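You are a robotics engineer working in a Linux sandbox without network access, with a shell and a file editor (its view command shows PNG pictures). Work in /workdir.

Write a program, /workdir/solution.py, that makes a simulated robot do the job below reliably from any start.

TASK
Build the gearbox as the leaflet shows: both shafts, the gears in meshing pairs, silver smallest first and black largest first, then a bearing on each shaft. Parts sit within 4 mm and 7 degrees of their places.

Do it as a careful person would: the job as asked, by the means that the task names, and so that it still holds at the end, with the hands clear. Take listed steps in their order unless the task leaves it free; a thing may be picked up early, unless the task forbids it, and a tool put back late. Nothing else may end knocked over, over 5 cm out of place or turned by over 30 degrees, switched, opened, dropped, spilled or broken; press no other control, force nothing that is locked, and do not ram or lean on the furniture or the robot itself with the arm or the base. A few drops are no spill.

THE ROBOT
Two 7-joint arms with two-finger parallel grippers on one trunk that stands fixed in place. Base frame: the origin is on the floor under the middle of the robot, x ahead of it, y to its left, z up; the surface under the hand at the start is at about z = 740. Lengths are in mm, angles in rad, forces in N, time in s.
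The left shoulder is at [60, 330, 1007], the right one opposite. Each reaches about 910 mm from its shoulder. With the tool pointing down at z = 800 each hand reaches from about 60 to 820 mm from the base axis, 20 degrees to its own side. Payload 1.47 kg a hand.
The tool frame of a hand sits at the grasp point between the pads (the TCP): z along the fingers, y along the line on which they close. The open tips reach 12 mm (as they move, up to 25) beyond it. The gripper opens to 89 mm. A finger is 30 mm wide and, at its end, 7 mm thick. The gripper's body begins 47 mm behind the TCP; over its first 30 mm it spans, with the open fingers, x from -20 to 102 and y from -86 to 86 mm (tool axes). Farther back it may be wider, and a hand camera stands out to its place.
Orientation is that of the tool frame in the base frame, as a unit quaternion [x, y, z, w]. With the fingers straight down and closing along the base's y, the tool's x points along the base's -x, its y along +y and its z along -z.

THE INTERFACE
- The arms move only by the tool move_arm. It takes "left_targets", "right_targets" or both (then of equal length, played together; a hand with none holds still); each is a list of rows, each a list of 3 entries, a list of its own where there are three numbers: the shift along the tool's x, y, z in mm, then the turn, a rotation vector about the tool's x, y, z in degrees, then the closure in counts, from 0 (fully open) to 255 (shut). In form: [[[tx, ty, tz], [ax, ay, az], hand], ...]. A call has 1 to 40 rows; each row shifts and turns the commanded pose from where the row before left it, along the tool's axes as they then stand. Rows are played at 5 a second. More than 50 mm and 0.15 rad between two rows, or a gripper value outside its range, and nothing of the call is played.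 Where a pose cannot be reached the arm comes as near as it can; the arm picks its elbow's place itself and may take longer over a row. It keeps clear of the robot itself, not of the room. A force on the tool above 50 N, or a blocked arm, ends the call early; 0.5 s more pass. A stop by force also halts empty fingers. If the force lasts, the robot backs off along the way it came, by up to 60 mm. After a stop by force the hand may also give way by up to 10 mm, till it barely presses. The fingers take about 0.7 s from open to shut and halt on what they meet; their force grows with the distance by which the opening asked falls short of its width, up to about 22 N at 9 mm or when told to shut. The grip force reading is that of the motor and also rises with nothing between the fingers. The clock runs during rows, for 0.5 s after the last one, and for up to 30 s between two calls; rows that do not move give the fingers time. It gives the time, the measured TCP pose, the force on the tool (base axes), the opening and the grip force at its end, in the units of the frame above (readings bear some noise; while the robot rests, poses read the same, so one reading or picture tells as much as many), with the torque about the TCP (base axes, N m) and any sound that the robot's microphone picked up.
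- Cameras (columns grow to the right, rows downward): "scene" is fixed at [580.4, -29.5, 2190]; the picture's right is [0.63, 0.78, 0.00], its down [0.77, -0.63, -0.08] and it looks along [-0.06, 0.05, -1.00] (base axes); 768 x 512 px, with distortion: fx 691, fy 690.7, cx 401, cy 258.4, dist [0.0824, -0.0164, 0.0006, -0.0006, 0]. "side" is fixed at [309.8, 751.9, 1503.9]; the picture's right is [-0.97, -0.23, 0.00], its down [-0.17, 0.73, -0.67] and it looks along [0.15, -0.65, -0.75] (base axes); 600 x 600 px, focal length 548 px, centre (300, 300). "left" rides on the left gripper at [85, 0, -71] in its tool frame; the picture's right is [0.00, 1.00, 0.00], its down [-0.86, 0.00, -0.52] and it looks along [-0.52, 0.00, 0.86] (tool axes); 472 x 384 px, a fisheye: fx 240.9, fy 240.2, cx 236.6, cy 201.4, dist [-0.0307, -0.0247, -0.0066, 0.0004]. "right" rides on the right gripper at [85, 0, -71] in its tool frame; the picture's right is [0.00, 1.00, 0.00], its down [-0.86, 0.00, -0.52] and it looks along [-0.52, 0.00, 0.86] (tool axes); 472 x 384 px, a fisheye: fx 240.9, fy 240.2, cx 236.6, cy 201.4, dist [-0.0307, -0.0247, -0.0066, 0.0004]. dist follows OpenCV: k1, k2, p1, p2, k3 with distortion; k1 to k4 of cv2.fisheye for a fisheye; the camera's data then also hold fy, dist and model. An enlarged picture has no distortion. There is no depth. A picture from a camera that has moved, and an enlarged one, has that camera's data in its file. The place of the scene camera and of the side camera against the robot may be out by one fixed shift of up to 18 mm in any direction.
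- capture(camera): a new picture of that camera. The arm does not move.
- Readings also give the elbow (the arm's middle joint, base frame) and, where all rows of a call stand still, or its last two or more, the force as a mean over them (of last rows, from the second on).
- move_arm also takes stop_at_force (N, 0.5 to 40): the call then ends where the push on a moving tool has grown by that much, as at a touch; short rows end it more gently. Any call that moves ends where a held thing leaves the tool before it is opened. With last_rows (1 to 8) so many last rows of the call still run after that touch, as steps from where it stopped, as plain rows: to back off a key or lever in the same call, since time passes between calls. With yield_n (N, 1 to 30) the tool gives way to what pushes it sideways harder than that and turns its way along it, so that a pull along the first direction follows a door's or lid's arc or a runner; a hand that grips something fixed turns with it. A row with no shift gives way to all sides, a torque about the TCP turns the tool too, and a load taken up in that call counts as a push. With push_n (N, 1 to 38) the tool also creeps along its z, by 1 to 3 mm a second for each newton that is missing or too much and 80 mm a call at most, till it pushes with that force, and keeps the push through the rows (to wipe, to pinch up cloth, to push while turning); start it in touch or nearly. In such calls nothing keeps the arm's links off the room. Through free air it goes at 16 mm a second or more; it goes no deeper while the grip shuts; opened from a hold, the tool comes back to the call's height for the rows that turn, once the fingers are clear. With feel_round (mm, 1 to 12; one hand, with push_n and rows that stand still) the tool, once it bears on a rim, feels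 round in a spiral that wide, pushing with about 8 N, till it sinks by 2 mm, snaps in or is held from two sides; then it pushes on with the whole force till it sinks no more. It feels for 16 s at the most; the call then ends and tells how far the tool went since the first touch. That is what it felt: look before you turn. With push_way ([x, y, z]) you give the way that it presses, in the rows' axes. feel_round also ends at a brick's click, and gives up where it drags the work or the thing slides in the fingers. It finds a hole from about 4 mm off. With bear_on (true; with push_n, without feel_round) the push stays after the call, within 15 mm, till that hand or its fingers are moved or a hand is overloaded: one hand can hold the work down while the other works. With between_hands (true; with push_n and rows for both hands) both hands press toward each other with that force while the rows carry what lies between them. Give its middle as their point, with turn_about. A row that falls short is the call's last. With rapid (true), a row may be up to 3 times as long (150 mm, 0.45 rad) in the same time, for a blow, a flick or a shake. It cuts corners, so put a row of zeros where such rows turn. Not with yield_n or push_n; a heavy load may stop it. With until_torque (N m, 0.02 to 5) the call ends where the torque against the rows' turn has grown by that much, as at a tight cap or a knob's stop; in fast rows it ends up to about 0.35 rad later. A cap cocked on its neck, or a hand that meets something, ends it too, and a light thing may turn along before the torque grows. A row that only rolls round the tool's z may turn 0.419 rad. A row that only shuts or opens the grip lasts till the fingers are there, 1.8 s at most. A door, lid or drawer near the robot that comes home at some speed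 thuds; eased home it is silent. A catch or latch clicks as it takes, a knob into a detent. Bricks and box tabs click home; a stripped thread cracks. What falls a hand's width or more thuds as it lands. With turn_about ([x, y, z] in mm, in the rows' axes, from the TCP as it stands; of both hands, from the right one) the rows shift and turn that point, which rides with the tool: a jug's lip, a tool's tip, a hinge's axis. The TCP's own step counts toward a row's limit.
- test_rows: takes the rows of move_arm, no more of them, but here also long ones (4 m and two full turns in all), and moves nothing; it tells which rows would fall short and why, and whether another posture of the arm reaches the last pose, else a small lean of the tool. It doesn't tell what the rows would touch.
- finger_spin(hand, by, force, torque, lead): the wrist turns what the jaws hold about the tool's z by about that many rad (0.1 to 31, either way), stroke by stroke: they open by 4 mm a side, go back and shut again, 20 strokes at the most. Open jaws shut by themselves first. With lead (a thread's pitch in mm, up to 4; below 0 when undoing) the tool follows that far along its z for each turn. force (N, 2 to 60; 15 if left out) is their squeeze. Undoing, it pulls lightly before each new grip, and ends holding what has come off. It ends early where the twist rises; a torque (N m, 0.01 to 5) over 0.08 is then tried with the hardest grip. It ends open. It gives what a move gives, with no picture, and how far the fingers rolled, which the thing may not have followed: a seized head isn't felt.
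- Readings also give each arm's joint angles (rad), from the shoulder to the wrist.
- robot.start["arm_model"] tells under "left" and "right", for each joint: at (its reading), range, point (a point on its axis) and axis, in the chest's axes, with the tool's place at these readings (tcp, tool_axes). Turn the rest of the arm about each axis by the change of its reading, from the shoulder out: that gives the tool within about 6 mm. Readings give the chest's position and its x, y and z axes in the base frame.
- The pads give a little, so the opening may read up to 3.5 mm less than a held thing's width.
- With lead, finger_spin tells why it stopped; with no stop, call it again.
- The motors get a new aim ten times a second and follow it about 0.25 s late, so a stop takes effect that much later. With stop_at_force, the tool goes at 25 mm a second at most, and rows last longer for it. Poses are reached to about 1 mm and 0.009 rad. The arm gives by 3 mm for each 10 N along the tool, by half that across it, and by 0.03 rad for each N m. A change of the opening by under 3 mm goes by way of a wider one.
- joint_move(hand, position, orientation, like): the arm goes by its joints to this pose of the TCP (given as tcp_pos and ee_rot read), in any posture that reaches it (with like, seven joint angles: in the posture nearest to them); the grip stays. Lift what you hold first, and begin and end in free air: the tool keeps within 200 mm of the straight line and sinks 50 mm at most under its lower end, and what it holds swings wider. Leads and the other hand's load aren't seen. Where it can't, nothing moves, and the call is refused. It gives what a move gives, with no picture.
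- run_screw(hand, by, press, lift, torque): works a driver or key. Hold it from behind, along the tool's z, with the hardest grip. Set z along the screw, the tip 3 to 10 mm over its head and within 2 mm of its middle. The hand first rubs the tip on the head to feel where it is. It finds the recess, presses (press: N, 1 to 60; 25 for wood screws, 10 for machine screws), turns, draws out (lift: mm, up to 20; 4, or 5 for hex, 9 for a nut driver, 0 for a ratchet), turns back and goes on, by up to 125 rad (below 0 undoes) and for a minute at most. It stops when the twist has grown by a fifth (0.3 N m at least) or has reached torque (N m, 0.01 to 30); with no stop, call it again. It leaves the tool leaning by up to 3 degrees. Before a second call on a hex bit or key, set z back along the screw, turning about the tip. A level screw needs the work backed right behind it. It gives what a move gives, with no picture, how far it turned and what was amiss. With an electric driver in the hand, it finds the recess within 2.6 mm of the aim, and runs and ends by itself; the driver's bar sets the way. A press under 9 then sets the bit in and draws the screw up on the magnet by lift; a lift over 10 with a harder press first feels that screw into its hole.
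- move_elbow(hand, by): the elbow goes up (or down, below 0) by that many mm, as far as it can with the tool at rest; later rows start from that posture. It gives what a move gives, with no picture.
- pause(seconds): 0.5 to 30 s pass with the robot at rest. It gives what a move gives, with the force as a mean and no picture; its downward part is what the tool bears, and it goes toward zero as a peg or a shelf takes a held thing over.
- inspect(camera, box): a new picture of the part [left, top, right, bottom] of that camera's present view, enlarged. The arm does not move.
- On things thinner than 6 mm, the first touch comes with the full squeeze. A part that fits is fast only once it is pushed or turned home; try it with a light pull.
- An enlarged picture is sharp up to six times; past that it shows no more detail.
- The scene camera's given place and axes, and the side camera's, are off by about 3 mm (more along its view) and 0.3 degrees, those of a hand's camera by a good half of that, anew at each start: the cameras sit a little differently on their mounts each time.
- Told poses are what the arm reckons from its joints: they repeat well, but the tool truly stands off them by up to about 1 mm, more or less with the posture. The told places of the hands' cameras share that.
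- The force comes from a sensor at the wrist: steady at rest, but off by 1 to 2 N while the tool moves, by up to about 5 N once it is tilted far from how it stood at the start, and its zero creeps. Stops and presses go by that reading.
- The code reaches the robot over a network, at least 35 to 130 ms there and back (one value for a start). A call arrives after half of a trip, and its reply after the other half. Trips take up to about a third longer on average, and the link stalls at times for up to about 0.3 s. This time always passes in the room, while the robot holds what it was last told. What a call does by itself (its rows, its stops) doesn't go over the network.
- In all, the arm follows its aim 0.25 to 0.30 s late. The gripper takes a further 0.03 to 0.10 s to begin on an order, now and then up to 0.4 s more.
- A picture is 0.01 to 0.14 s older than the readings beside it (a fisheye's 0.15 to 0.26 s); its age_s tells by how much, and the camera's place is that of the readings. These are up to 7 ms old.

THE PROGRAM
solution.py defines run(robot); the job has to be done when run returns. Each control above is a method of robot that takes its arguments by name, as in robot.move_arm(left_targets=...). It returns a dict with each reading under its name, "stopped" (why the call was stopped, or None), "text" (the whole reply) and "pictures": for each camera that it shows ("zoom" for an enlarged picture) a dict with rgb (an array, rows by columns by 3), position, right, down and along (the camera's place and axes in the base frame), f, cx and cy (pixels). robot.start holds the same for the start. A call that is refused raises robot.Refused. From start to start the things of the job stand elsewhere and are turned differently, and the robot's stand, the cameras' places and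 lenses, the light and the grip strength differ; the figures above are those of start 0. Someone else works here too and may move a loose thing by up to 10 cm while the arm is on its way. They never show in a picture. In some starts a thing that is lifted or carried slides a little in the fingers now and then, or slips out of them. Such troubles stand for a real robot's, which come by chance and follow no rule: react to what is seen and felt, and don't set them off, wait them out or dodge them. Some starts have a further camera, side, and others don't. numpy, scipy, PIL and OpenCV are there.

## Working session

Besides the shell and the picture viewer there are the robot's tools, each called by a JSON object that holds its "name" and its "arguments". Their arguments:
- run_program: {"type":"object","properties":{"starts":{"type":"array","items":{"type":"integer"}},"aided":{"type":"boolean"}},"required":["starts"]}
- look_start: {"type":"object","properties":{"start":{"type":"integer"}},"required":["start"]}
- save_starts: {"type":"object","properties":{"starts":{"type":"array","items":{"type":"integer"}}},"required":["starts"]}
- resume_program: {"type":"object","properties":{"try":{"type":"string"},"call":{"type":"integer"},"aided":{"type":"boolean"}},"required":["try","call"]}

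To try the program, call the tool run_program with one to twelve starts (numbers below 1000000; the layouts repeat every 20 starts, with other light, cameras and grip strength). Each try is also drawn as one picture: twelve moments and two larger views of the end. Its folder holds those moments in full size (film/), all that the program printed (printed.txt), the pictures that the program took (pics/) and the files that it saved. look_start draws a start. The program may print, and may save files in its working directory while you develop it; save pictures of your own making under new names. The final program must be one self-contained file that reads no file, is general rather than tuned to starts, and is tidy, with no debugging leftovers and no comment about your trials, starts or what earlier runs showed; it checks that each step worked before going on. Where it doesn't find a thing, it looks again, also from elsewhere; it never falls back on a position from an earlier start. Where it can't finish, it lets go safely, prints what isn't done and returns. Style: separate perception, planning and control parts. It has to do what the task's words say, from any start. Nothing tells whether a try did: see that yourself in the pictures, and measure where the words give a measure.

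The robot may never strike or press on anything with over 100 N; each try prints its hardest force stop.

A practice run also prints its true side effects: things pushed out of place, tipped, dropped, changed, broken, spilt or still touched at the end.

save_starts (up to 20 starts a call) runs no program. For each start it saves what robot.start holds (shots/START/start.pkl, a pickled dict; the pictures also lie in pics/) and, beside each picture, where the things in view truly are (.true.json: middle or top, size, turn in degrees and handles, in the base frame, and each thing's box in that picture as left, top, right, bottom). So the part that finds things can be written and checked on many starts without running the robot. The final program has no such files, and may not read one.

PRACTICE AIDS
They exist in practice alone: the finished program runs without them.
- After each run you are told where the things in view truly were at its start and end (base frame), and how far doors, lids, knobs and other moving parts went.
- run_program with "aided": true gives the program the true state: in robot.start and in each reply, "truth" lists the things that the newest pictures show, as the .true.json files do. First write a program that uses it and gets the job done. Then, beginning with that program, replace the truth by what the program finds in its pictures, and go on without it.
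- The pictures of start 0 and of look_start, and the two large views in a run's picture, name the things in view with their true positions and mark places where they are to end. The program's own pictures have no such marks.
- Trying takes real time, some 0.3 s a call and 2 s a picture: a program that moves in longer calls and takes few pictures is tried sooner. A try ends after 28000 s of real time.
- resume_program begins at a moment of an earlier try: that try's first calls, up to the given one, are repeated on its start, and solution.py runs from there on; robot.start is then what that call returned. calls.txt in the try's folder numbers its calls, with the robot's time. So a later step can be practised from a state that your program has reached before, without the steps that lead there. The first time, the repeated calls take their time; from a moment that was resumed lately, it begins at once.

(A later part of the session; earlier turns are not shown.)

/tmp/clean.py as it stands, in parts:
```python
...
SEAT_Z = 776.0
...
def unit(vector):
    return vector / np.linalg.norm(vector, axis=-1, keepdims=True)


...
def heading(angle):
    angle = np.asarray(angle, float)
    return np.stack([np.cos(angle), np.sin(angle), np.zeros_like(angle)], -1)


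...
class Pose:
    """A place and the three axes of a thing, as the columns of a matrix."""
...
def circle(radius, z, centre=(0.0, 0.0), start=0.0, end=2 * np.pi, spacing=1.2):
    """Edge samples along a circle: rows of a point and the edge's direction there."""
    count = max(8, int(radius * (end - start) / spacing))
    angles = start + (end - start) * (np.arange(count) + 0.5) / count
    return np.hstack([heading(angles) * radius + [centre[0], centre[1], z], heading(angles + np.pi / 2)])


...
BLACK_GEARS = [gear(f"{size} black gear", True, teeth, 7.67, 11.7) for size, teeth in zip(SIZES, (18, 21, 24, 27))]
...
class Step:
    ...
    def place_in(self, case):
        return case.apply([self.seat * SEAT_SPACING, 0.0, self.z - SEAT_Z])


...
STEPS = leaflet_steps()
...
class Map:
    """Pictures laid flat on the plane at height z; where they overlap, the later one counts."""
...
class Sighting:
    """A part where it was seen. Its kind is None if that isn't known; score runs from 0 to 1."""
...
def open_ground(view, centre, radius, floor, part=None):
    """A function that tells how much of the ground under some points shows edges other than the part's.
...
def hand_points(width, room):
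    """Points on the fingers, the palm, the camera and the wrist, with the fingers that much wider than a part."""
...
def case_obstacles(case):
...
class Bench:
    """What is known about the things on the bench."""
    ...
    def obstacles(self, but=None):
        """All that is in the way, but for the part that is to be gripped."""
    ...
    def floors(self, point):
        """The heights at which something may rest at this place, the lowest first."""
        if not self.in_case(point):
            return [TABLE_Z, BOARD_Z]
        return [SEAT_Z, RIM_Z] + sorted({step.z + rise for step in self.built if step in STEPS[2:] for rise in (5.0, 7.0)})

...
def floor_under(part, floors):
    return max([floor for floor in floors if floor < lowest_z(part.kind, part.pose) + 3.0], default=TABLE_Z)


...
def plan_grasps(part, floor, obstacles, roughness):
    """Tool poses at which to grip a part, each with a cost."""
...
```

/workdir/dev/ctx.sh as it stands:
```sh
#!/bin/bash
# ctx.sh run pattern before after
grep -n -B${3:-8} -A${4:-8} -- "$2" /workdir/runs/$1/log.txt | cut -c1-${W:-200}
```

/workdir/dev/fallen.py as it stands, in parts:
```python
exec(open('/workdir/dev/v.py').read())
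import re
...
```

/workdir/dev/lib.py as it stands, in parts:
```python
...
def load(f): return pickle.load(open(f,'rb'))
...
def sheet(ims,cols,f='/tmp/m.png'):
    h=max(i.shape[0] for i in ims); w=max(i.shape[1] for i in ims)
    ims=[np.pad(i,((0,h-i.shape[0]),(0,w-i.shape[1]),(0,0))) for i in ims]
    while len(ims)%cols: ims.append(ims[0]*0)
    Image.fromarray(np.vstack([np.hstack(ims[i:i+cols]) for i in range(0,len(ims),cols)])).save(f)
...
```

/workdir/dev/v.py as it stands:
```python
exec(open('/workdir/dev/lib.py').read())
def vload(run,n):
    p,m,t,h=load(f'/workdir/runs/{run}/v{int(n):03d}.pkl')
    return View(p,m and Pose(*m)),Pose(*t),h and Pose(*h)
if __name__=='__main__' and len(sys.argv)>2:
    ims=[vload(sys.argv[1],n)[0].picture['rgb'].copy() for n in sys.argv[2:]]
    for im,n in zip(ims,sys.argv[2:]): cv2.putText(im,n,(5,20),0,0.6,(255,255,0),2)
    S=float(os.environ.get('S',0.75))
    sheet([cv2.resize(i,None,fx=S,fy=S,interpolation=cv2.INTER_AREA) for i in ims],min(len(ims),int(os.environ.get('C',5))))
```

```bash
cd /workdir; pip list 2>/dev/null | tail -n +3 | awk '{printf "%s ", $1}'; echo; W=215 dev/ctx.sh 015_start45 "!! pick" 7 0 | grep -v "choose\|look_at\|parts_on" | head -60
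```

```text
177-  find <large black gear [291.33 -43.48 747.  ] tilt 0.0 yaw 62.5 sc 0.62>
179-  play l t240 n37 <[291.33 -43.48 829.65] tilt 0.0 yaw -170.0> err [-0.53  1.28 -0.35]/0.1 j7 -1.92 el 1292 F [-1. -0. -0.] op 67.9 
182-  approach [<[291.16 -42.94 764.65] tilt 0.0 yaw -169.9>, <large black gear [291.16 -42.94 747.  ] tilt 0.0 yaw -162.4 sc 0.61>]
183-  play l t246 n17 <[291.16 -42.94 764.65] tilt 0.0 yaw -169.9> err [ 1.44 -0.96  4.65]/0.3 j7 -1.91 el 1275 F [-0.  0.  2.] op 68.2 stopped in row 17 (left hand): changed by as much as was asked; the commanded p
184:  !! pick Setback('the fingers met something on the way to the large black gear')
--
322-  can_follow NO <[ 233.26 -303.39  766.24] tilt 0.0 yaw 174.5>
324-  play r t416 n15 <[ 237.32 -305.32  831.24] tilt 0.0 yaw -25.5> err [-0.02  0.22 -0.14]/0.2 j7 1.00 el 1170 F [ 0.  0. -0.] op 55.6 
327-  approach [<[ 237.42 -305.56  766.24] tilt 0.0 yaw -25.3>, <smallest black gear [ 233.36 -303.64  747.  ] tilt 0.0 yaw -45.3 sc 0.66>]
328-  play r t421 n17 <[ 237.42 -305.56  766.24] tilt 0.0 yaw -25.3> err [ 0.38 -0.24  4.66]/0.3 j7 1.33 el 1104 F [ 0. -0.  0.] op 55.6 stopped in row 17 (right hand): changed by as much as was asked; the commanded
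329:  !! pick Setback('the fingers met something on the way to the smallest black gear')
--
335-  find <smallest black gear [ 233.27 -303.73  747.  ] tilt 0.0 yaw -45.4 sc 0.60>
337-  play r t432 n15 <[ 236.98 -301.18  831.24] tilt 0.0 yaw 34.6> err [-0.58 -0.02  0.16]/0.3 j7 -0.03 el 1171 F [0. 0. 0.] op 55.6 
340-  approach [<[ 237.06 -301.22  766.24] tilt 0.0 yaw 34.7>, <smallest black gear [ 233.36 -303.78  747.  ] tilt 0.0 yaw 14.7 sc 0.65>]
341-  play r t437 n18 <[ 237.06 -301.22  766.24] tilt 0.0 yaw 34.7> err [ 0.34 -0.58  4.46]/0.3 j7 0.31 el 1118 F [-1.  0.  3.] op 55.6 stopped in row 18 (right hand): changed by as much as was asked; the commanded 
342:  !! pick Setback('the fingers met something on the way to the smallest black gear')
--
348-  find <smallest black gear [ 233.27 -303.28  747.  ] tilt 0.0 yaw 14.8 sc 0.57>
350-  play r t447 n16 <[ 235.15 -307.37  831.24] tilt 0.0 yaw 114.8> err [ 0.05 -0.23  0.06]/0.2 j7 -1.34 el 1136 F [0. 0. 0.] op 55.6 
353-  approach [<[ 235.22 -307.65  766.24] tilt 0.0 yaw 115.3>, <smallest black gear [ 233.29 -303.59  747.  ] tilt 0.0 yaw 115.3 sc 0.64>]
354-  play r t452 n18 <[ 235.22 -307.65  766.24] tilt 0.0 yaw 115.3> err [ 0.18 -0.05  4.76]/0.3 j7 -1.11 el 1051 F [ 0.  0. -0.] op 55.6 stopped in row 18 (right hand): changed by as much as was asked; the commande
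355:  !! pick Setback('the fingers met something on the way to the smallest black gear')
--
364-  can_follow NO <[ 233.02 -303.08  766.24] tilt 0.0 yaw 175.3>
366-  play r t464 n16 <[ 236.69 -300.48  831.24] tilt 0.0 yaw 35.3> err [ 0.01 -1.12  0.46]/0.1 j7 0.22 el 1092 F [-0.  0.  1.] op 55.6 
369-  approach [<[ 236.74 -300.95  766.24] tilt 0.0 yaw 34.7>, <smallest black gear [ 233.04 -303.52  747.  ] tilt 0.0 yaw 14.7 sc 0.65>]
370-  play r t468 n18 <[ 236.74 -300.95  766.24] tilt 0.0 yaw 34.7> err [-0.54  0.35  4.46]/0.3 j7 0.32 el 1103 F [-1.  0.  3.] op 55.6 stopped in row 18 (right hand): changed by as much as was asked; the commanded 
371:  !! pick Setback('the fingers met something on the way to the smallest black gear')
--
378-  can_follow NO <[ 233.45 -303.33  766.24] tilt 0.0 yaw -5.3>
380-  play r t479 n12 <[ 237.52 -305.25  831.24] tilt 0.0 yaw -25.3> err [ 0.28 -0.45  0.46]/0.2 j7 1.28 el 1080 F [ 0. -0. -0.] op 55.6 
383-  approach [<[ 237.19 -305.57  766.24] tilt 0.0 yaw -25.3>, <smallest black gear [ 233.12 -303.64  747.  ] tilt 0.0 yaw -25.3 sc 0.66>]
384-  play r t483 n18 <[ 237.19 -305.57  766.24] tilt 0.0 yaw -25.3> err [-0.19  0.07  4.96]/0.2 j7 1.34 el 1104 F [-0.  1.  1.] op 55.6 stopped in row 18 (right hand): changed by as much as was asked; the commanded
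385:  !! pick Setback('the fingers met something on the way to the smallest black gear')
--
391-  find <smallest black gear [ 233.42 -303.3   747.  ] tilt 0.0 yaw -45.3 sc 0.60>
393-  play r t494 n15 <[ 234.6  -298.96  831.24] tilt 0.0 yaw -105.3> err [ 0.1  -0.54 -0.04]/0.2 j7 2.45 el 1161 F [-0.  0.  0.] op 55.6 
396-  approach [<[ 234.4  -299.3   766.24] tilt 0.0 yaw -105.4>, <smallest black gear [ 233.21 -303.64  747.  ] tilt 0.0 yaw -105.4 sc 0.60>]
397-  play r t499 n17 <[ 234.4  -299.3   766.24] tilt 0.0 yaw -105.4> err [0.7  0.2  4.66]/0.3 j7 2.79 el 1064 F [-0.  1.  1.] op 55.6 stopped in row 17 (right hand): changed by as much as was asked; the commanded p
398:  !! pick Setback('the fingers met something on the way to the smallest black gear')
```

```bash
cd /workdir; W=200 dev/ctx.sh 015_start49 "!! pick" 9 1 | head -50;  W=200 dev/ctx.sh 015_start46 "!! play" 6 22 | head -40
```

```text
323-  look_at v066
324-  see_fitted <smallest black gear [ 522.3  -202.48  828.38] tilt 0.1 yaw -85.0 sc 0.49>
325-  check OK smallest black gear on the lay seat <[ 522.3  -202.48  828.38] tilt 0.1 yaw -85.0> off [-0.1  -0.13  0.38] cpu 62
326-  play r t412 n6 <[ 647.54 -226.69  905.  ] tilt 0.0 yaw -90.0> err [-0.84 -0.41 -0.7 ]/0.2 j7 1.19 el 1149 F [ 0. -0.  0.] op 88.5 
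327-  look_at v067
328-  parts_on [<ball bearing [ 646.9  -226.49  746.8 ] tilt 39.9 yaw 62.8 sc 0.97>]
329-  find <ball bearing [ 646.9  -226.49  746.8 ] tilt 39.9 yaw 62.8 sc 0.97>
330-  !! choose OutOfReach("no fitting pose is in the right arm's reach")
331-  !! approach OutOfReach("no fitting pose is in the right arm's reach")
332:  !! pick OutOfReach("no fitting pose is in the right arm's reach")
333-  play r t420 n17 <[ 200. -630. 1030.] tilt 0.0 yaw -90.0> err [ 0.1 -0.1 -0.2]/0.3 j7 1.07 el 1213 F [0. 0. 0.] op 48.3 
346-  choose 164 options, best -1.3, took -1.3
347-  approach [<[540.34 136.36 770.43] tilt 19.0 yaw 179.8>, <ball bearing [533.2  136.39 749.72] tilt 19.0 yaw 174.5 sc 0.95>]
348-  play l t472 n18 <[540.34 136.36 770.43] tilt 19.0 yaw 179.8> err [-0.54 -0.36 -0.73]/0.1 j7 2.82 el 1068 F [ 0. -0. -0.] op 48.3 
349-  play l t473 n1 <[540.34 136.36 770.43] tilt 19.0 yaw 179.8> err [-0.74 -0.56 -1.03]/0.1 j7 2.82 el 1068 F [ 0. -0. -0.] op 31.6 
350-  play l t474 n4 <[540.34 136.36 800.43] tilt 19.0 yaw 179.8> err [-0.84 -0.46 -0.73]/0.0 j7 2.83 el 1085 F [ 0. -0. -1.] op 31.6 
351-  pick <[-0.4   0.   20.69] tilt 0.1 yaw 5.0>
352:  !! play Lost('the ball bearing slipped out of the fingers')
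353-  play l t479 n8 <[522.2 104.4 905. ] tilt 0.0 yaw 150.0> err [ 0.7  1.1 -0.7]/0.5 j7 2.36 el 1134 F [ 0. -0. -0.] op 88.7 
354-  look_at v071
355-  parts_on []
356-  fallen_parts ball bearing at [522.2 104.4 747. ] [<ball bearing [496.29 113.01 732.83] tilt 80.9 yaw 140.9 sc 0.00>, <ball bearing [476.61  85.5  766.61] tilt 72.9 yaw 113.1 sc 0.00>, <ball bear
357-  examine nothing at <ball bearing [522.2 104.4 747. ] tilt 0.0 yaw 0.0 sc 1.00>
358-  play l t489 n18 <[ 200.  630. 1030.] tilt 0.0 yaw 150.0> err [-2.6 -2.4 -0.9]/0.2 j7 2.23 el 1181 F [ 0. -0. -0.] op 88.7 
359-  play l t490 n4 <[ 200.  630. 1030.] tilt 0.0 yaw 150.0> err [ 0.6 -0.2  0.1]/0.2 j7 2.23 el 1185 F [ 0. -0. -0.] op 88.7 
360-  play r t494 n15 <[ 492.69 -241.36  905.  ] tilt 0.0 yaw -90.0> err [ 2.11 -0.14 -0.9 ]/0.2 j7 1.78 el 1300 F [ 1. -0. -0.] op 88.7 
361-  look_at v072
362-  parts_on [<ball bearing [ 489.42 -240.67  754.  ] tilt 0.0 yaw -123.5 sc 0.95>]
363-  find <ball bearing [ 489.42 -240.67  754.  ] tilt 0.0 yaw -123.5 sc 0.95>
364-  choose 444 options, best 0.4, took 0.5
365-  play r t502 n15 <[ 489.42 -240.67  840.9 ] tilt 0.0 yaw -23.5> err [-0.02  0.07 -0.1 ]/0.3 j7 0.61 el 1294 F [ 1. -0. -0.] op 49.0 
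366-  look_at v073
367-  choose 444 options, best -4.5, took -4.5
368-  approach [<[ 489.27 -240.45  775.9 ] tilt 0.0 yaw -23.3>, <ball bearing [ 489.27 -240.45  754.  ] tilt 0.0 yaw -43.3 sc 0.93>]
369-  play r t509 n17 <[ 489.27 -240.45  775.9 ] tilt 0.0 yaw -23.3> err [ 0.13 -1.05 -0.5 ]/0.3 j7 0.56 el 1278 F [ 1.  0. -0.] op 49.0 
370-  play r t510 n1 <[ 489.27 -240.45  775.9 ] tilt 0.0 yaw -23.3> err [ 0.13 -1.05 -0.2 ]/0.2 j7 0.56 el 1278 F [ 1. -0.  0.] op 32.0 
371-  play r t511 n4 <[ 489.27 -240.45  805.9 ] tilt 0.0 yaw -23.3> err [-0.27 -0.25 -0.4 ]/0.3 j7 0.58 el 1286 F [ 1. -0. -1.] op 32.0 
372-  pick <[-0.57 -0.   21.7 ] tilt 0.1 yaw 20.0>
373-  play r t516 n20 <[424.25 -71.09 905.7 ] tilt 0.1 yaw 75.9> err [ 0.55 -0.11 -0.4 ]/0.2 j7 -0.71 el 1300 F [ 1.  0. -1.] op 32.0 
374-  look_wide v074
```

```bash
cd /workdir; sed -n '172,181p;316,326p' runs/015_start45/log.txt | grep look_at; cat > /tmp/t6.py <<'E'
exec(open('/workdir/dev/v.py').read().split("if __name__")[0])
ims=[]
for n,kind,pl in ((int(sys.argv[1]),BLACK_GEARS[2],[291.33,-43.48,747.]),(int(sys.argv[2]),BLACK_GEARS[0],[233.3,-303.6,747.])):
    v=vload('015_start45',n)[0]; part=Sighting(kind,Pose(np.array(pl)),1)
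    r=open_ground(v,part.middle,45+0.6*kind.extent,740.,part)
    cl={k:c.cell_contents for k,c in zip(r.__code__.co_freevars,r.__closure__)}
    ch=Map([v],part.middle-45-0.6*kind.extent,part.middle+45+0.6*kind.extent,740.,0.7)
    ims+=[v.picture['rgb'],cv2.resize((np.exp(ch.tones)-25).clip(0,255).astype(np.uint8),(472,472)),cv2.resize(np.repeat((cl['rough']*255).astype(np.uint8)[...,None],3,2),(472,472))]
sheet(ims,3)
E
a=$(sed -n '172,177p' runs/015_start45/log.txt | grep -o 'v[0-9]\{3\}' | tail -1 | tr -d v); b=$(sed -n '314,321p' runs/015_start45/log.txt | grep -o 'v[0-9]\{3\}' | tail -1| tr -d v); python3 /tmp/t6.py $((10#$a)) $((10#$b))
```

```text
  look_at v037
  look_at v038
  look_at v064
  look_at v065
```

View /tmp/m.png

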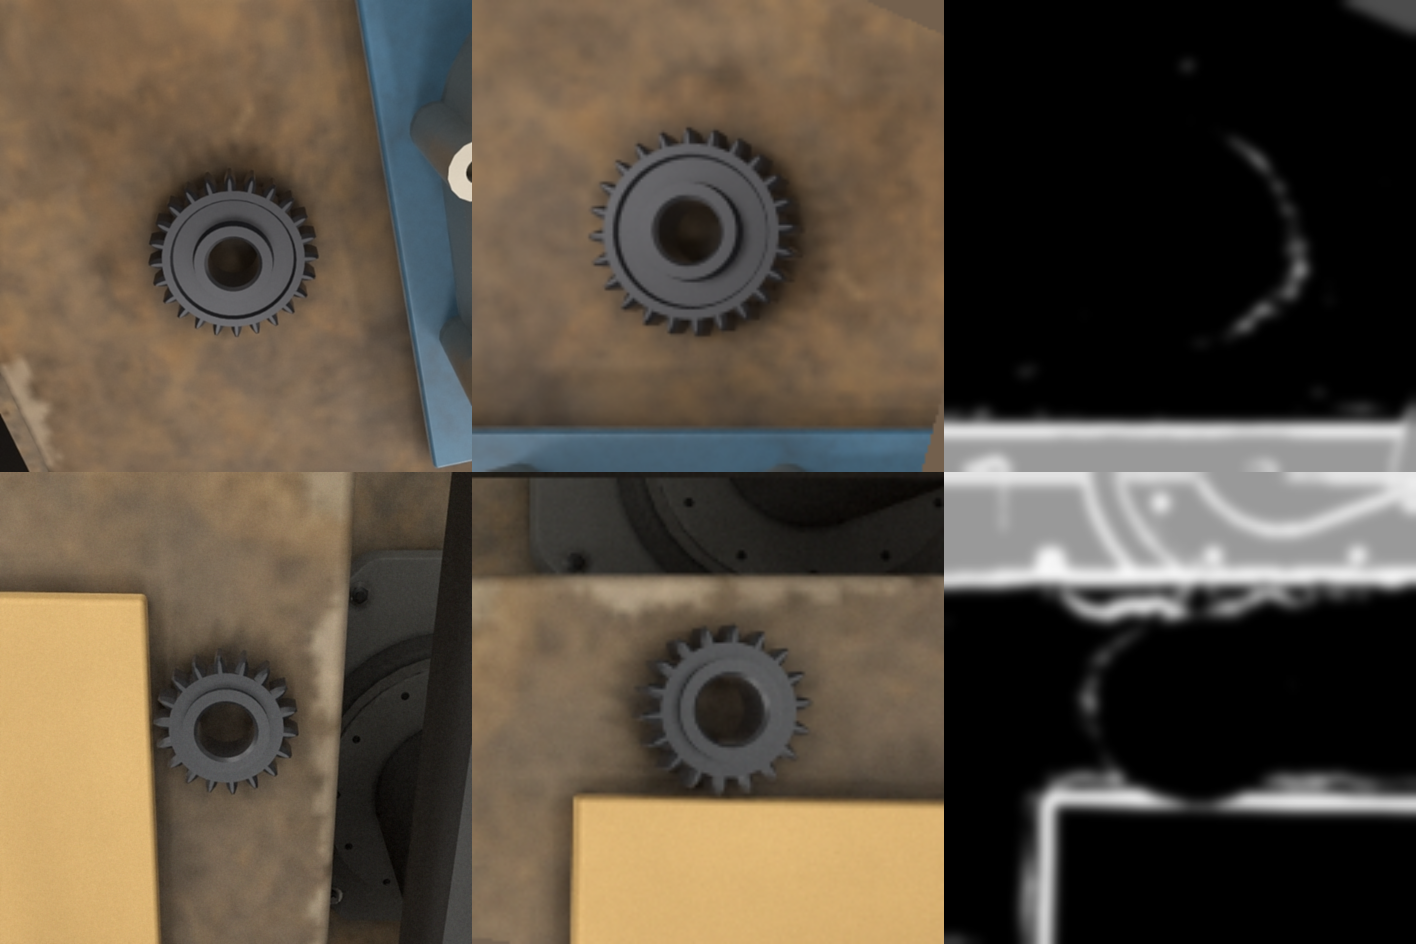

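```bash
cd /workdir; sed -n '183,196p' runs/015_start45/log.txt | cut -c1-220; grep -h "^  play.*stopped" runs/015_start4*/log.txt | cut -c1-150
```

```text
  play l t246 n17 <[291.16 -42.94 764.65] tilt 0.0 yaw -169.9> err [ 1.44 -0.96  4.65]/0.3 j7 -1.91 el 1275 F [-0.  0.  2.] op 68.2 stopped in row 17 (left hand): changed by as much as was asked; the commanded pose now l
  !! pick Setback('the fingers met something on the way to the large black gear')
  play l t247 n1 <[292.6 -43.9 769.3] tilt 0.0 yaw -169.9> err [-0.9  1.  -0.7]/0.1 j7 -1.91 el 1275 F [-1. -0.  1.] op 76.3 
  play l t249 n7 <[292.6 -43.9 905. ] tilt 0.0 yaw -169.9> err [-1.3  0.9 -1. ]/0.1 j7 -1.96 el 1301 F [-1. -0. -0.] op 76.3 
  play l t251 n4 <[291.33 -43.48 905.  ] tilt 0.0 yaw -165.0> err [ 0.27  0.28 -0.1 ]/0.1 j7 -1.87 el 1301 F [-1. -0. -0.] op 88.5 
  look_at v039
  parts_on [<large black gear [273.54 -98.49 747.  ] tilt 0.0 yaw 137.0 sc 0.48>]
  examine nothing at <large black gear [291.33 -43.48 747.  ] tilt 0.0 yaw 62.5 sc 0.62>
  play l t258 n20 <[ 200.  630. 1030.] tilt 0.0 yaw -75.0> err [-0.8 -0.1 -0.4]/0.4 j7 -1.83 el 1219 F [-1. -1. -0.] op 88.5 
  play r t262 n16 <[273.54 -98.49 905.  ] tilt 0.0 yaw -60.0> err [ 0.06 -0.71 -2.2 ]/0.3 j7 1.76 el 1291 F [-0.  0.  0.] op 88.9 
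  look_at v040
  parts_on [<large black gear [273.45 -98.99 747.  ] tilt 0.0 yaw -42.7 sc 0.61>]
  find <large black gear [273.45 -98.99 747.  ] tilt 0.0 yaw -42.7 sc 0.61>
  choose 230 options, best 3.4, took 4.4
  play l t246 n17 <[291.16 -42.94 764.65] tilt 0.0 yaw -169.9> err [ 1.44 -0.96  4.65]/0.3 j7 -1.91 el 1275 F [-0.  0.  2.] op 68.2 stopped in row 17 
  play r t421 n17 <[ 237.42 -305.56  766.24] tilt 0.0 yaw -25.3> err [ 0.38 -0.24  4.66]/0.3 j7 1.33 el 1104 F [ 0. -0.  0.] op 55.6 stopped in row 17
  play r t437 n18 <[ 237.06 -301.22  766.24] tilt 0.0 yaw 34.7> err [ 0.34 -0.58  4.46]/0.3 j7 0.31 el 1118 F [-1.  0.  3.] op 55.6 stopped in row 18 
  play r t452 n18 <[ 235.22 -307.65  766.24] tilt 0.0 yaw 115.3> err [ 0.18 -0.05  4.76]/0.3 j7 -1.11 el 1051 F [ 0.  0. -0.] op 55.6 stopped in row 1
  play r t468 n18 <[ 236.74 -300.95  766.24] tilt 0.0 yaw 34.7> err [-0.54  0.35  4.46]/0.3 j7 0.32 el 1103 F [-1.  0.  3.] op 55.6 stopped in row 18 
  play r t483 n18 <[ 237.19 -305.57  766.24] tilt 0.0 yaw -25.3> err [-0.19  0.07  4.96]/0.2 j7 1.34 el 1104 F [-0.  1.  1.] op 55.6 stopped in row 18
  play r t499 n17 <[ 234.4  -299.3   766.24] tilt 0.0 yaw -105.4> err [0.7  0.2  4.66]/0.3 j7 2.79 el 1064 F [-0.  1.  1.] op 55.6 stopped in row 17 (
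  play l t72 n13 <[423.75 -69.37 863.01] tilt 17.6 yaw 75.8> err [-0.05 -1.03 15.59]/0.2 j7 1.78 el 1278 F [1. 0. 0.] op 11.6 stopped in row 10 (left 
  play l t297 n20 <[ 431.88 -195.5   838.03] tilt 0.2 yaw 74.3> err [ 0.32 -0.5  49.77]/0.3 j7 2.40 el 1197 F [ 0.  0. -1.] op 41.2 stopped in row 10 
  play l t444 n11 <[421.97 118.38 763.54] tilt 0.0 yaw 60.0> err [ 0.13 -0.08 12.16]/0.1 j7 2.38 el 1170 F [ 0. -0.  1.] op 30.9 stopped in row 9 (lef
```

```bash
cd /workdir; python3 -c "import mujoco" 2>&1 | tail -1; cat > dev/rests.py <<'E'
"""Drops of wheels about the pocket in a small penalty-contact simulation (case frame = base frame)."""
exec(open('/workdir/dev/lib.py').read())
rng=np.random.default_rng(1)
def cyl(p,c,r,z0,z1):
    d=np.hypot(p[...,0]-c[0],p[...,1]-c[1])-r; h=np.maximum(z0-p[...,2],p[...,2]-z1)
    return np.minimum(np.maximum(d,h),0)+np.hypot(np.maximum(d,0),np.maximum(h,0))
def env(p,stack):
    q=np.stack([np.abs(p[...,0]-20)-22,np.abs(p[...,1])-14],-1)
    pocket=np.linalg.norm(np.maximum(q,0),axis=-1)+np.minimum(q.max(-1),0)-35
    cham=np.hypot(p[...,0]+87.6,p[...,1])-46
    m=np.minimum(pocket,cham)
    def ext(d,top):
        h=p[...,2]-top; return np.minimum(np.maximum(d,h),0)+np.hypot(np.maximum(d,0),np.maximum(h,0))
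    s=np.minimum(ext(np.abs(m-3)-3,796),ext(m-6,776)); s=np.minimum(s,p[...,2]-745)
    for c,r,z0,z1 in stack: s=np.minimum(s,cyl(p,c,r,z0,z1))
    return s
def stack_of(n):
    st=[((0,0),6,770,864),((40,0),7,770,854)]
    for s in STEPS[2:n]: st.append(((40*s.seat,0),s.kind.radius-0.5,s.z-5,s.z+5.5))
    return st
def body(kind):
    r=kind.radius-0.4; pts=[circle(r,z,spacing=4.0)[:,:3] for z in(-4.3,0,4.3)]
    for rr in np.arange(r-3,3,-3.5):
        z=7.0 if kind.teeth and rr<kind.outline[0][0] else 5.0
        pts+=[circle(rr,s*z,spacing=4.0)[:,:3] for s in(-1,1)]
    return np.vstack(pts+[[[0,0,kind.top],[0,0,-kind.top]]])
from scipy.ndimage import map_coordinates
def drop(n,N=40):
    kind=STEPS[n].kind; st=stack_of(n); B=body(kind)
    lo=np.array([-190,-120,735.]); G=np.stack(np.meshgrid(*[np.arange(a,b,1.0) for a,b in zip(lo,(160,120,915))],indexing='ij'),-1).astype(np.float32)
    S=np.stack([env(g,st) for g in G]).astype(np.float32); del G
    NR=np.stack(np.gradient(S),-1); sh=np.array(S.shape)-1
    a=rng.uniform(0,2*np.pi,N); d=rng.uniform(7,50,N)
    x=np.stack([40*STEPS[n].seat+d*np.cos(a),d*np.sin(a),np.full(N,886.)],-1)
    v=-heading(a)*rng.uniform(0,150,(N,1)); w=rng.normal(0,1,(N,3)); R=Rotation.from_rotvec(rng.normal(0,0.05,(N,3)))
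    I=kind.radius**2/3; dt=3e-4
    for t in range(3000):
        r=np.einsum('nij,pj->npi',R.as_matrix(),B); p=x[:,None]+r-lo
        c=np.clip(np.rint(p).astype(int),0,sh); s=S[c[...,0],c[...,1],c[...,2]]
        i,j=np.nonzero(s<1.0); cc=c[i,j]; nr=NR[cc[:,0],cc[:,1],cc[:,2]]
        pen=-(s[i,j]+((p[i,j]-cc)*nr).sum(-1)); k=pen>0; i,j,nr,pen=i[k],j[k],unit(nr[k]+1e-9),pen[k]
        cnt=np.bincount(i,minlength=N)[i]; rr=r[i,j]; u=v[i]+np.cross(w[i],rr); un=(u*nr).sum(-1); ut=u-un[:,None]*nr
        fn=np.maximum(0,(2e5*pen-500*un)/cnt); sp=np.linalg.norm(ut,axis=-1)+1e-6
        f=fn[:,None]*nr-ut/sp[:,None]*np.minimum(0.6*fn,sp*700/cnt)[:,None]
        F=np.zeros((N,3)); T=np.zeros((N,3)); np.add.at(F,i,f); np.add.at(T,i,np.cross(rr,f))
        v+=dt*(F-[0,0,9810]); w+=dt*T/I; v*=1-dt*(1 if t<1500 else 8); w*=1-dt*(2 if t<1500 else 15); x+=dt*v; R=Rotation.from_rotvec(w*dt)*R
    out=[]
    for xx,ax in zip(x,R.as_matrix()):
        if ax[2,2]<0: ax=ax@np.diag([1,-1,-1.])
        out.append((n,xx,ax))
    return out
res=[]
for n in range(int(sys.argv[1]),12,2):
    t=time.time(); o=drop(n); res+=o
    ins=[(x,ax) for _,x,ax in o if -40<x[0]<80 and abs(x[1])<52]
    print(STEPS[n],len(ins),'in pocket; tilts',sorted(int(np.degrees(np.arccos(ax[2,2]))) for x,ax in ins),'%.0fs'%(time.time()-t),flush=True)
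pickle.dump(res,open(f'/workdir/dev/rests{sys.argv[1]}.pkl','wb'))
E
(OMP_NUM_THREADS=1 python3 dev/rests.py 2 > /tmp/r2.txt &  OMP_NUM_THREADS=1 python3 dev/rests.py 3 > /tmp/r3.txt; wait); cat /tmp/r2.txt /tmp/r3.txt
```

```text
largest black gear on the lay seat 36 in pocket; tilts [11, 12, 18, 20, 20, 21, 25, 27, 27, 27, 27, 28, 28, 29, 30, 34, 35, 36, 36, 37, 37, 38, 38, 39, 40, 41, 42, 44, 44, 48, 48, 52, 54, 57, 89, 89] 9s
large black gear on the lay seat 26 in pocket; tilts [0, 6, 6, 7, 7, 7, 7, 7, 7, 7, 7, 8, 10, 10, 11, 12, 12, 12, 12, 13, 14, 14, 33, 51, 60, 89] 7s
small black gear on the lay seat 15 in pocket; tilts [7, 12, 12, 12, 12, 15, 16, 17, 33, 36, 40, 45, 46, 47, 61] 7s
smallest black gear on the lay seat 16 in pocket; tilts [13, 14, 16, 18, 39, 40, 46, 48, 50, 50, 51, 56, 69, 89, 89, 89] 7s
ball bearing on the lay seat 23 in pocket; tilts [0, 30, 33, 34, 38, 43, 44, 45, 45, 51, 53, 54, 55, 58, 60, 61, 65, 71, 71, 71, 89, 89, 89] 6s/workdir/dev/rests.py:56: RuntimeWarning: invalid value encountered in arccos
  print(STEPS[n],len(ins),'in pocket; tilts',sorted(int(np.degrees(np.arccos(ax[2,2]))) for x,ax in ins),'%.0fs'%(time.time()-t),flush=True)
Traceback (most recent call last):
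  File "/workdir/dev/rests.py", line 56, in <module>
    print(STEPS[n],len(ins),'in pocket; tilts',sorted(int(np.degrees(np.arccos(ax[2,2]))) for x,ax in ins),'%.0fs'%(time.time()-t),flush=True)
                                               ~~~~~~^^^^^^^^^^^^^^^^^^^^^^^^^^^^^^^^^^^^^^^^^^^^^^^^^^^^^
  File "/workdir/dev/rests.py", line 56, in <genexpr>
    print(STEPS[n],len(ins),'in pocket; tilts',sorted(int(np.degrees(np.arccos(ax[2,2]))) for x,ax in ins),'%.0fs'%(time.time()-t),flush=True)
                                                      ~~~^^^^^^^^^^^^^^^^^^^^^^^^^^^^^^^^
ValueError: cannot convert float NaN to integer
```

```bash
cd /workdir; sed -i 's/np.arccos(ax\[2,2\])/np.arccos(min(1,ax[2,2]))/; s/rng.uniform(7,50,N)/rng.uniform(7,65,N)/; s/def drop(n,N=40)/def drop(n,N=50)/' dev/rests.py; (OMP_NUM_THREADS=1 python3 dev/rests.py 2 > /tmp/r2.txt &  OMP_NUM_THREADS=1 python3 dev/rests.py 3 > /tmp/r3.txt; wait); cat /tmp/r2.txt
cat > dev/cover.py <<'E'
exec(open('/workdir/dev/lib.py').read())
RESTS=[r for f in (2,3) for r in load(f'/workdir/dev/rests{f}.pkl') if np.isfinite(r[1]).all()]
CASE=Pose(np.array([0,0,SEAT_Z]))
def bench_for(n):
    b=Bench(case=CASE); b.built={s:Pose(s.place_in(CASE)) for s in STEPS[:n]}; return b
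def inside(x): return x[2]>778 and min(np.hypot(x[0],x[1]),np.hypot(x[0]-40,x[1]))>5
if __name__=='__main__':
  tot={}; bad=[]
  for n,x,ax in RESTS:
    if not inside(x): continue
    b=bench_for(n); part=Sighting(STEPS[n].kind,Pose(x,ax),1)
    g=plan_grasps(part,floor_under(part,b.floors(x)),b.obstacles(),lambda p:0.0)
    tot.setdefault(n,[]).append(bool(g))
    if not g: bad.append((n,x,ax))
  for n in sorted(tot): print(STEPS[n],'%d of %d'%(sum(tot[n]),len(tot[n])),' failing tilts',sorted(int(np.degrees(Pose(x,ax).tilt)) for m,x,ax in bad if m==n))
  print('all',np.mean(sum(tot.values(),[])))
  pickle.dump(bad,open('/tmp/bad.pkl','wb'))
E
time OMP_NUM_THREADS=1 python3 dev/cover.py
```

```text
smallest silver gear on the main seat 45 in pocket; tilts [0, 0, 0, 0, 0, 0, 0, 0, 0, 0, 0, 0, 0, 0, 0, 0, 0, 0, 0, 0, 0, 0, 0, 0, 0, 0, 0, 0, 0, 0, 0, 0, 0, 0, 0, 0, 28, 39, 41, 44, 52, 89, 89, 89, 89] 5s
small silver gear on the main seat 47 in pocket; tilts [0, 0, 0, 4, 4, 9, 16, 19, 20, 26, 26, 26, 28, 28, 29, 29, 30, 31, 34, 34, 34, 34, 34, 35, 35, 36, 38, 40, 41, 43, 44, 50, 51, 52, 53, 58, 61, 64, 89, 89, 89, 89, 89, 89, 89, 89, 89] 6s
large silver gear on the main seat 34 in pocket; tilts [1, 4, 7, 14, 14, 17, 17, 23, 28, 30, 32, 33, 33, 36, 42, 42, 48, 49, 50, 54, 54, 55, 55, 58, 61, 61, 62, 62, 62, 72, 89, 89, 89, 89] 6s
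largest silver gear on the main seat 22 in pocket; tilts [2, 6, 11, 12, 14, 22, 28, 33, 36, 42, 44, 49, 52, 56, 57, 62, 72, 80, 89, 89, 89, 89] 8s
ball bearing on the main seat 33 in pocket; tilts [0, 0, 0, 0, 2, 25, 34, 43, 43, 48, 49, 51, 54, 59, 64, 66, 69, 70, 73, 88, 89, 89, 89, 89, 89, 89, 89, 89, 89, 89, 89, 89, 89] 7s
Still running in the background as job /tmp/bash_jobs.1000/3a795f477f90 (pid 5313).
```

```bash
cd /workdir; kill -- -$(cat /tmp/bash_jobs.1000/3a795f477f90/pid) 2>/dev/null; cp -r src dev/src_015; cat /tmp/t5.py; cat /tmp/r3.txt; python3 - <<'E'
exec(open('/workdir/dev/lib.py').read())
print(len(hand_points(40,16)), len(case_obstacles(Pose(np.array([0,0,776.])))))
E
```

```text
exec(open('/workdir/dev/lib.py').read())
b=Bench(case=Pose(np.array([450.,0,776]),yawed(1.5)),leaflet=Pose(np.array([650.,90,740])))
for kind,pose in ((SILVER_GEARS[0],Pose(np.array([400.,300,747]))),(BLACK_GEARS[3],Pose(np.array([400.,300,752]),turn([0.3,0,0]))),(SHAFTS[0],Pose(np.array([400.,300,771]))),(SHAFTS[1],Pose(np.array([400.,300,750]),turn([0,1.617,0]))),(BEARING,Pose(np.array([400.,300,756]),turn([0,1.5,0])))):
    t=time.time(); g=plan_grasps(Sighting(kind,pose,1),740,b.obstacles(),lambda p:0.0); g.sort(key=lambda x:x[0])
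    print(kind.name,len(g),'%.1fs'%(time.time()-t))
    for c,p in g[:3]:
        h=p.inverse()*pose; print('   %.1f'%c,p.place,'tilt %.0f'%np.degrees(p.tilt),'held',h.place,h.axis)
    step=[s for s in STEPS if s.kind is kind][0]
    b.built={s:Pose(np.zeros(3)) for s in STEPS[:STEPS.index(step)]}
    for c,p in g[:2]:
        h=between_pads(p.inverse()*pose)
        t=time.time(); f=sorted(plan_fits(step,h,b),key=lambda x:x[0]); print('  fits',len(f),[('%.1f'%c,p.place,round(np.degrees(p.tilt))) for c,p in f[:2]],'%.1fs'%(time.time()-t))
    t=time.time(); f=sorted(plan_set_downs(kind,h,np.array([430.,230,751]),b.obstacles()),key=lambda x:x[0]); print('  downs',len(f),[('%.1f'%c,p.place,round(np.degrees(p.tilt))) for c,p in f[:2]],'%.1fs'%(time.time()-t))
    b.built={}
largest black gear on the lay seat 35 in pocket; tilts [6, 7, 8, 10, 16, 16, 18, 20, 27, 27, 29, 29, 30, 30, 33, 33, 34, 34, 35, 35, 38, 38, 39, 40, 40, 40, 40, 42, 42, 44, 48, 50, 54, 61, 89] 10s
large black gear on the lay seat 26 in pocket; tilts [0, 5, 6, 6, 6, 6, 7, 7, 7, 7, 7, 7, 7, 8, 8, 8, 8, 9, 12, 12, 13, 13, 51, 59, 59, 65] 8s
small black gear on the lay seat 22 in pocket; tilts [4, 5, 11, 12, 12, 12, 15, 15, 16, 17, 17, 18, 33, 40, 42, 45, 45, 45, 47, 87, 88, 89] 7s
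smallest black gear on the lay seat 21 in pocket; tilts [3, 3, 13, 13, 19, 35, 36, 45, 48, 48, 50, 61, 63, 64, 65, 71, 89, 89, 89, 89, 89] 7s
ball bearing on the lay seat 27 in pocket; tilts [0, 0, 0, 0, 0, 0, 3, 21, 29, 30, 40, 40, 49, 55, 59, 60, 61, 62, 64, 66, 89, 89, 89, 89, 89, 89, 89] 6s
533 42
```

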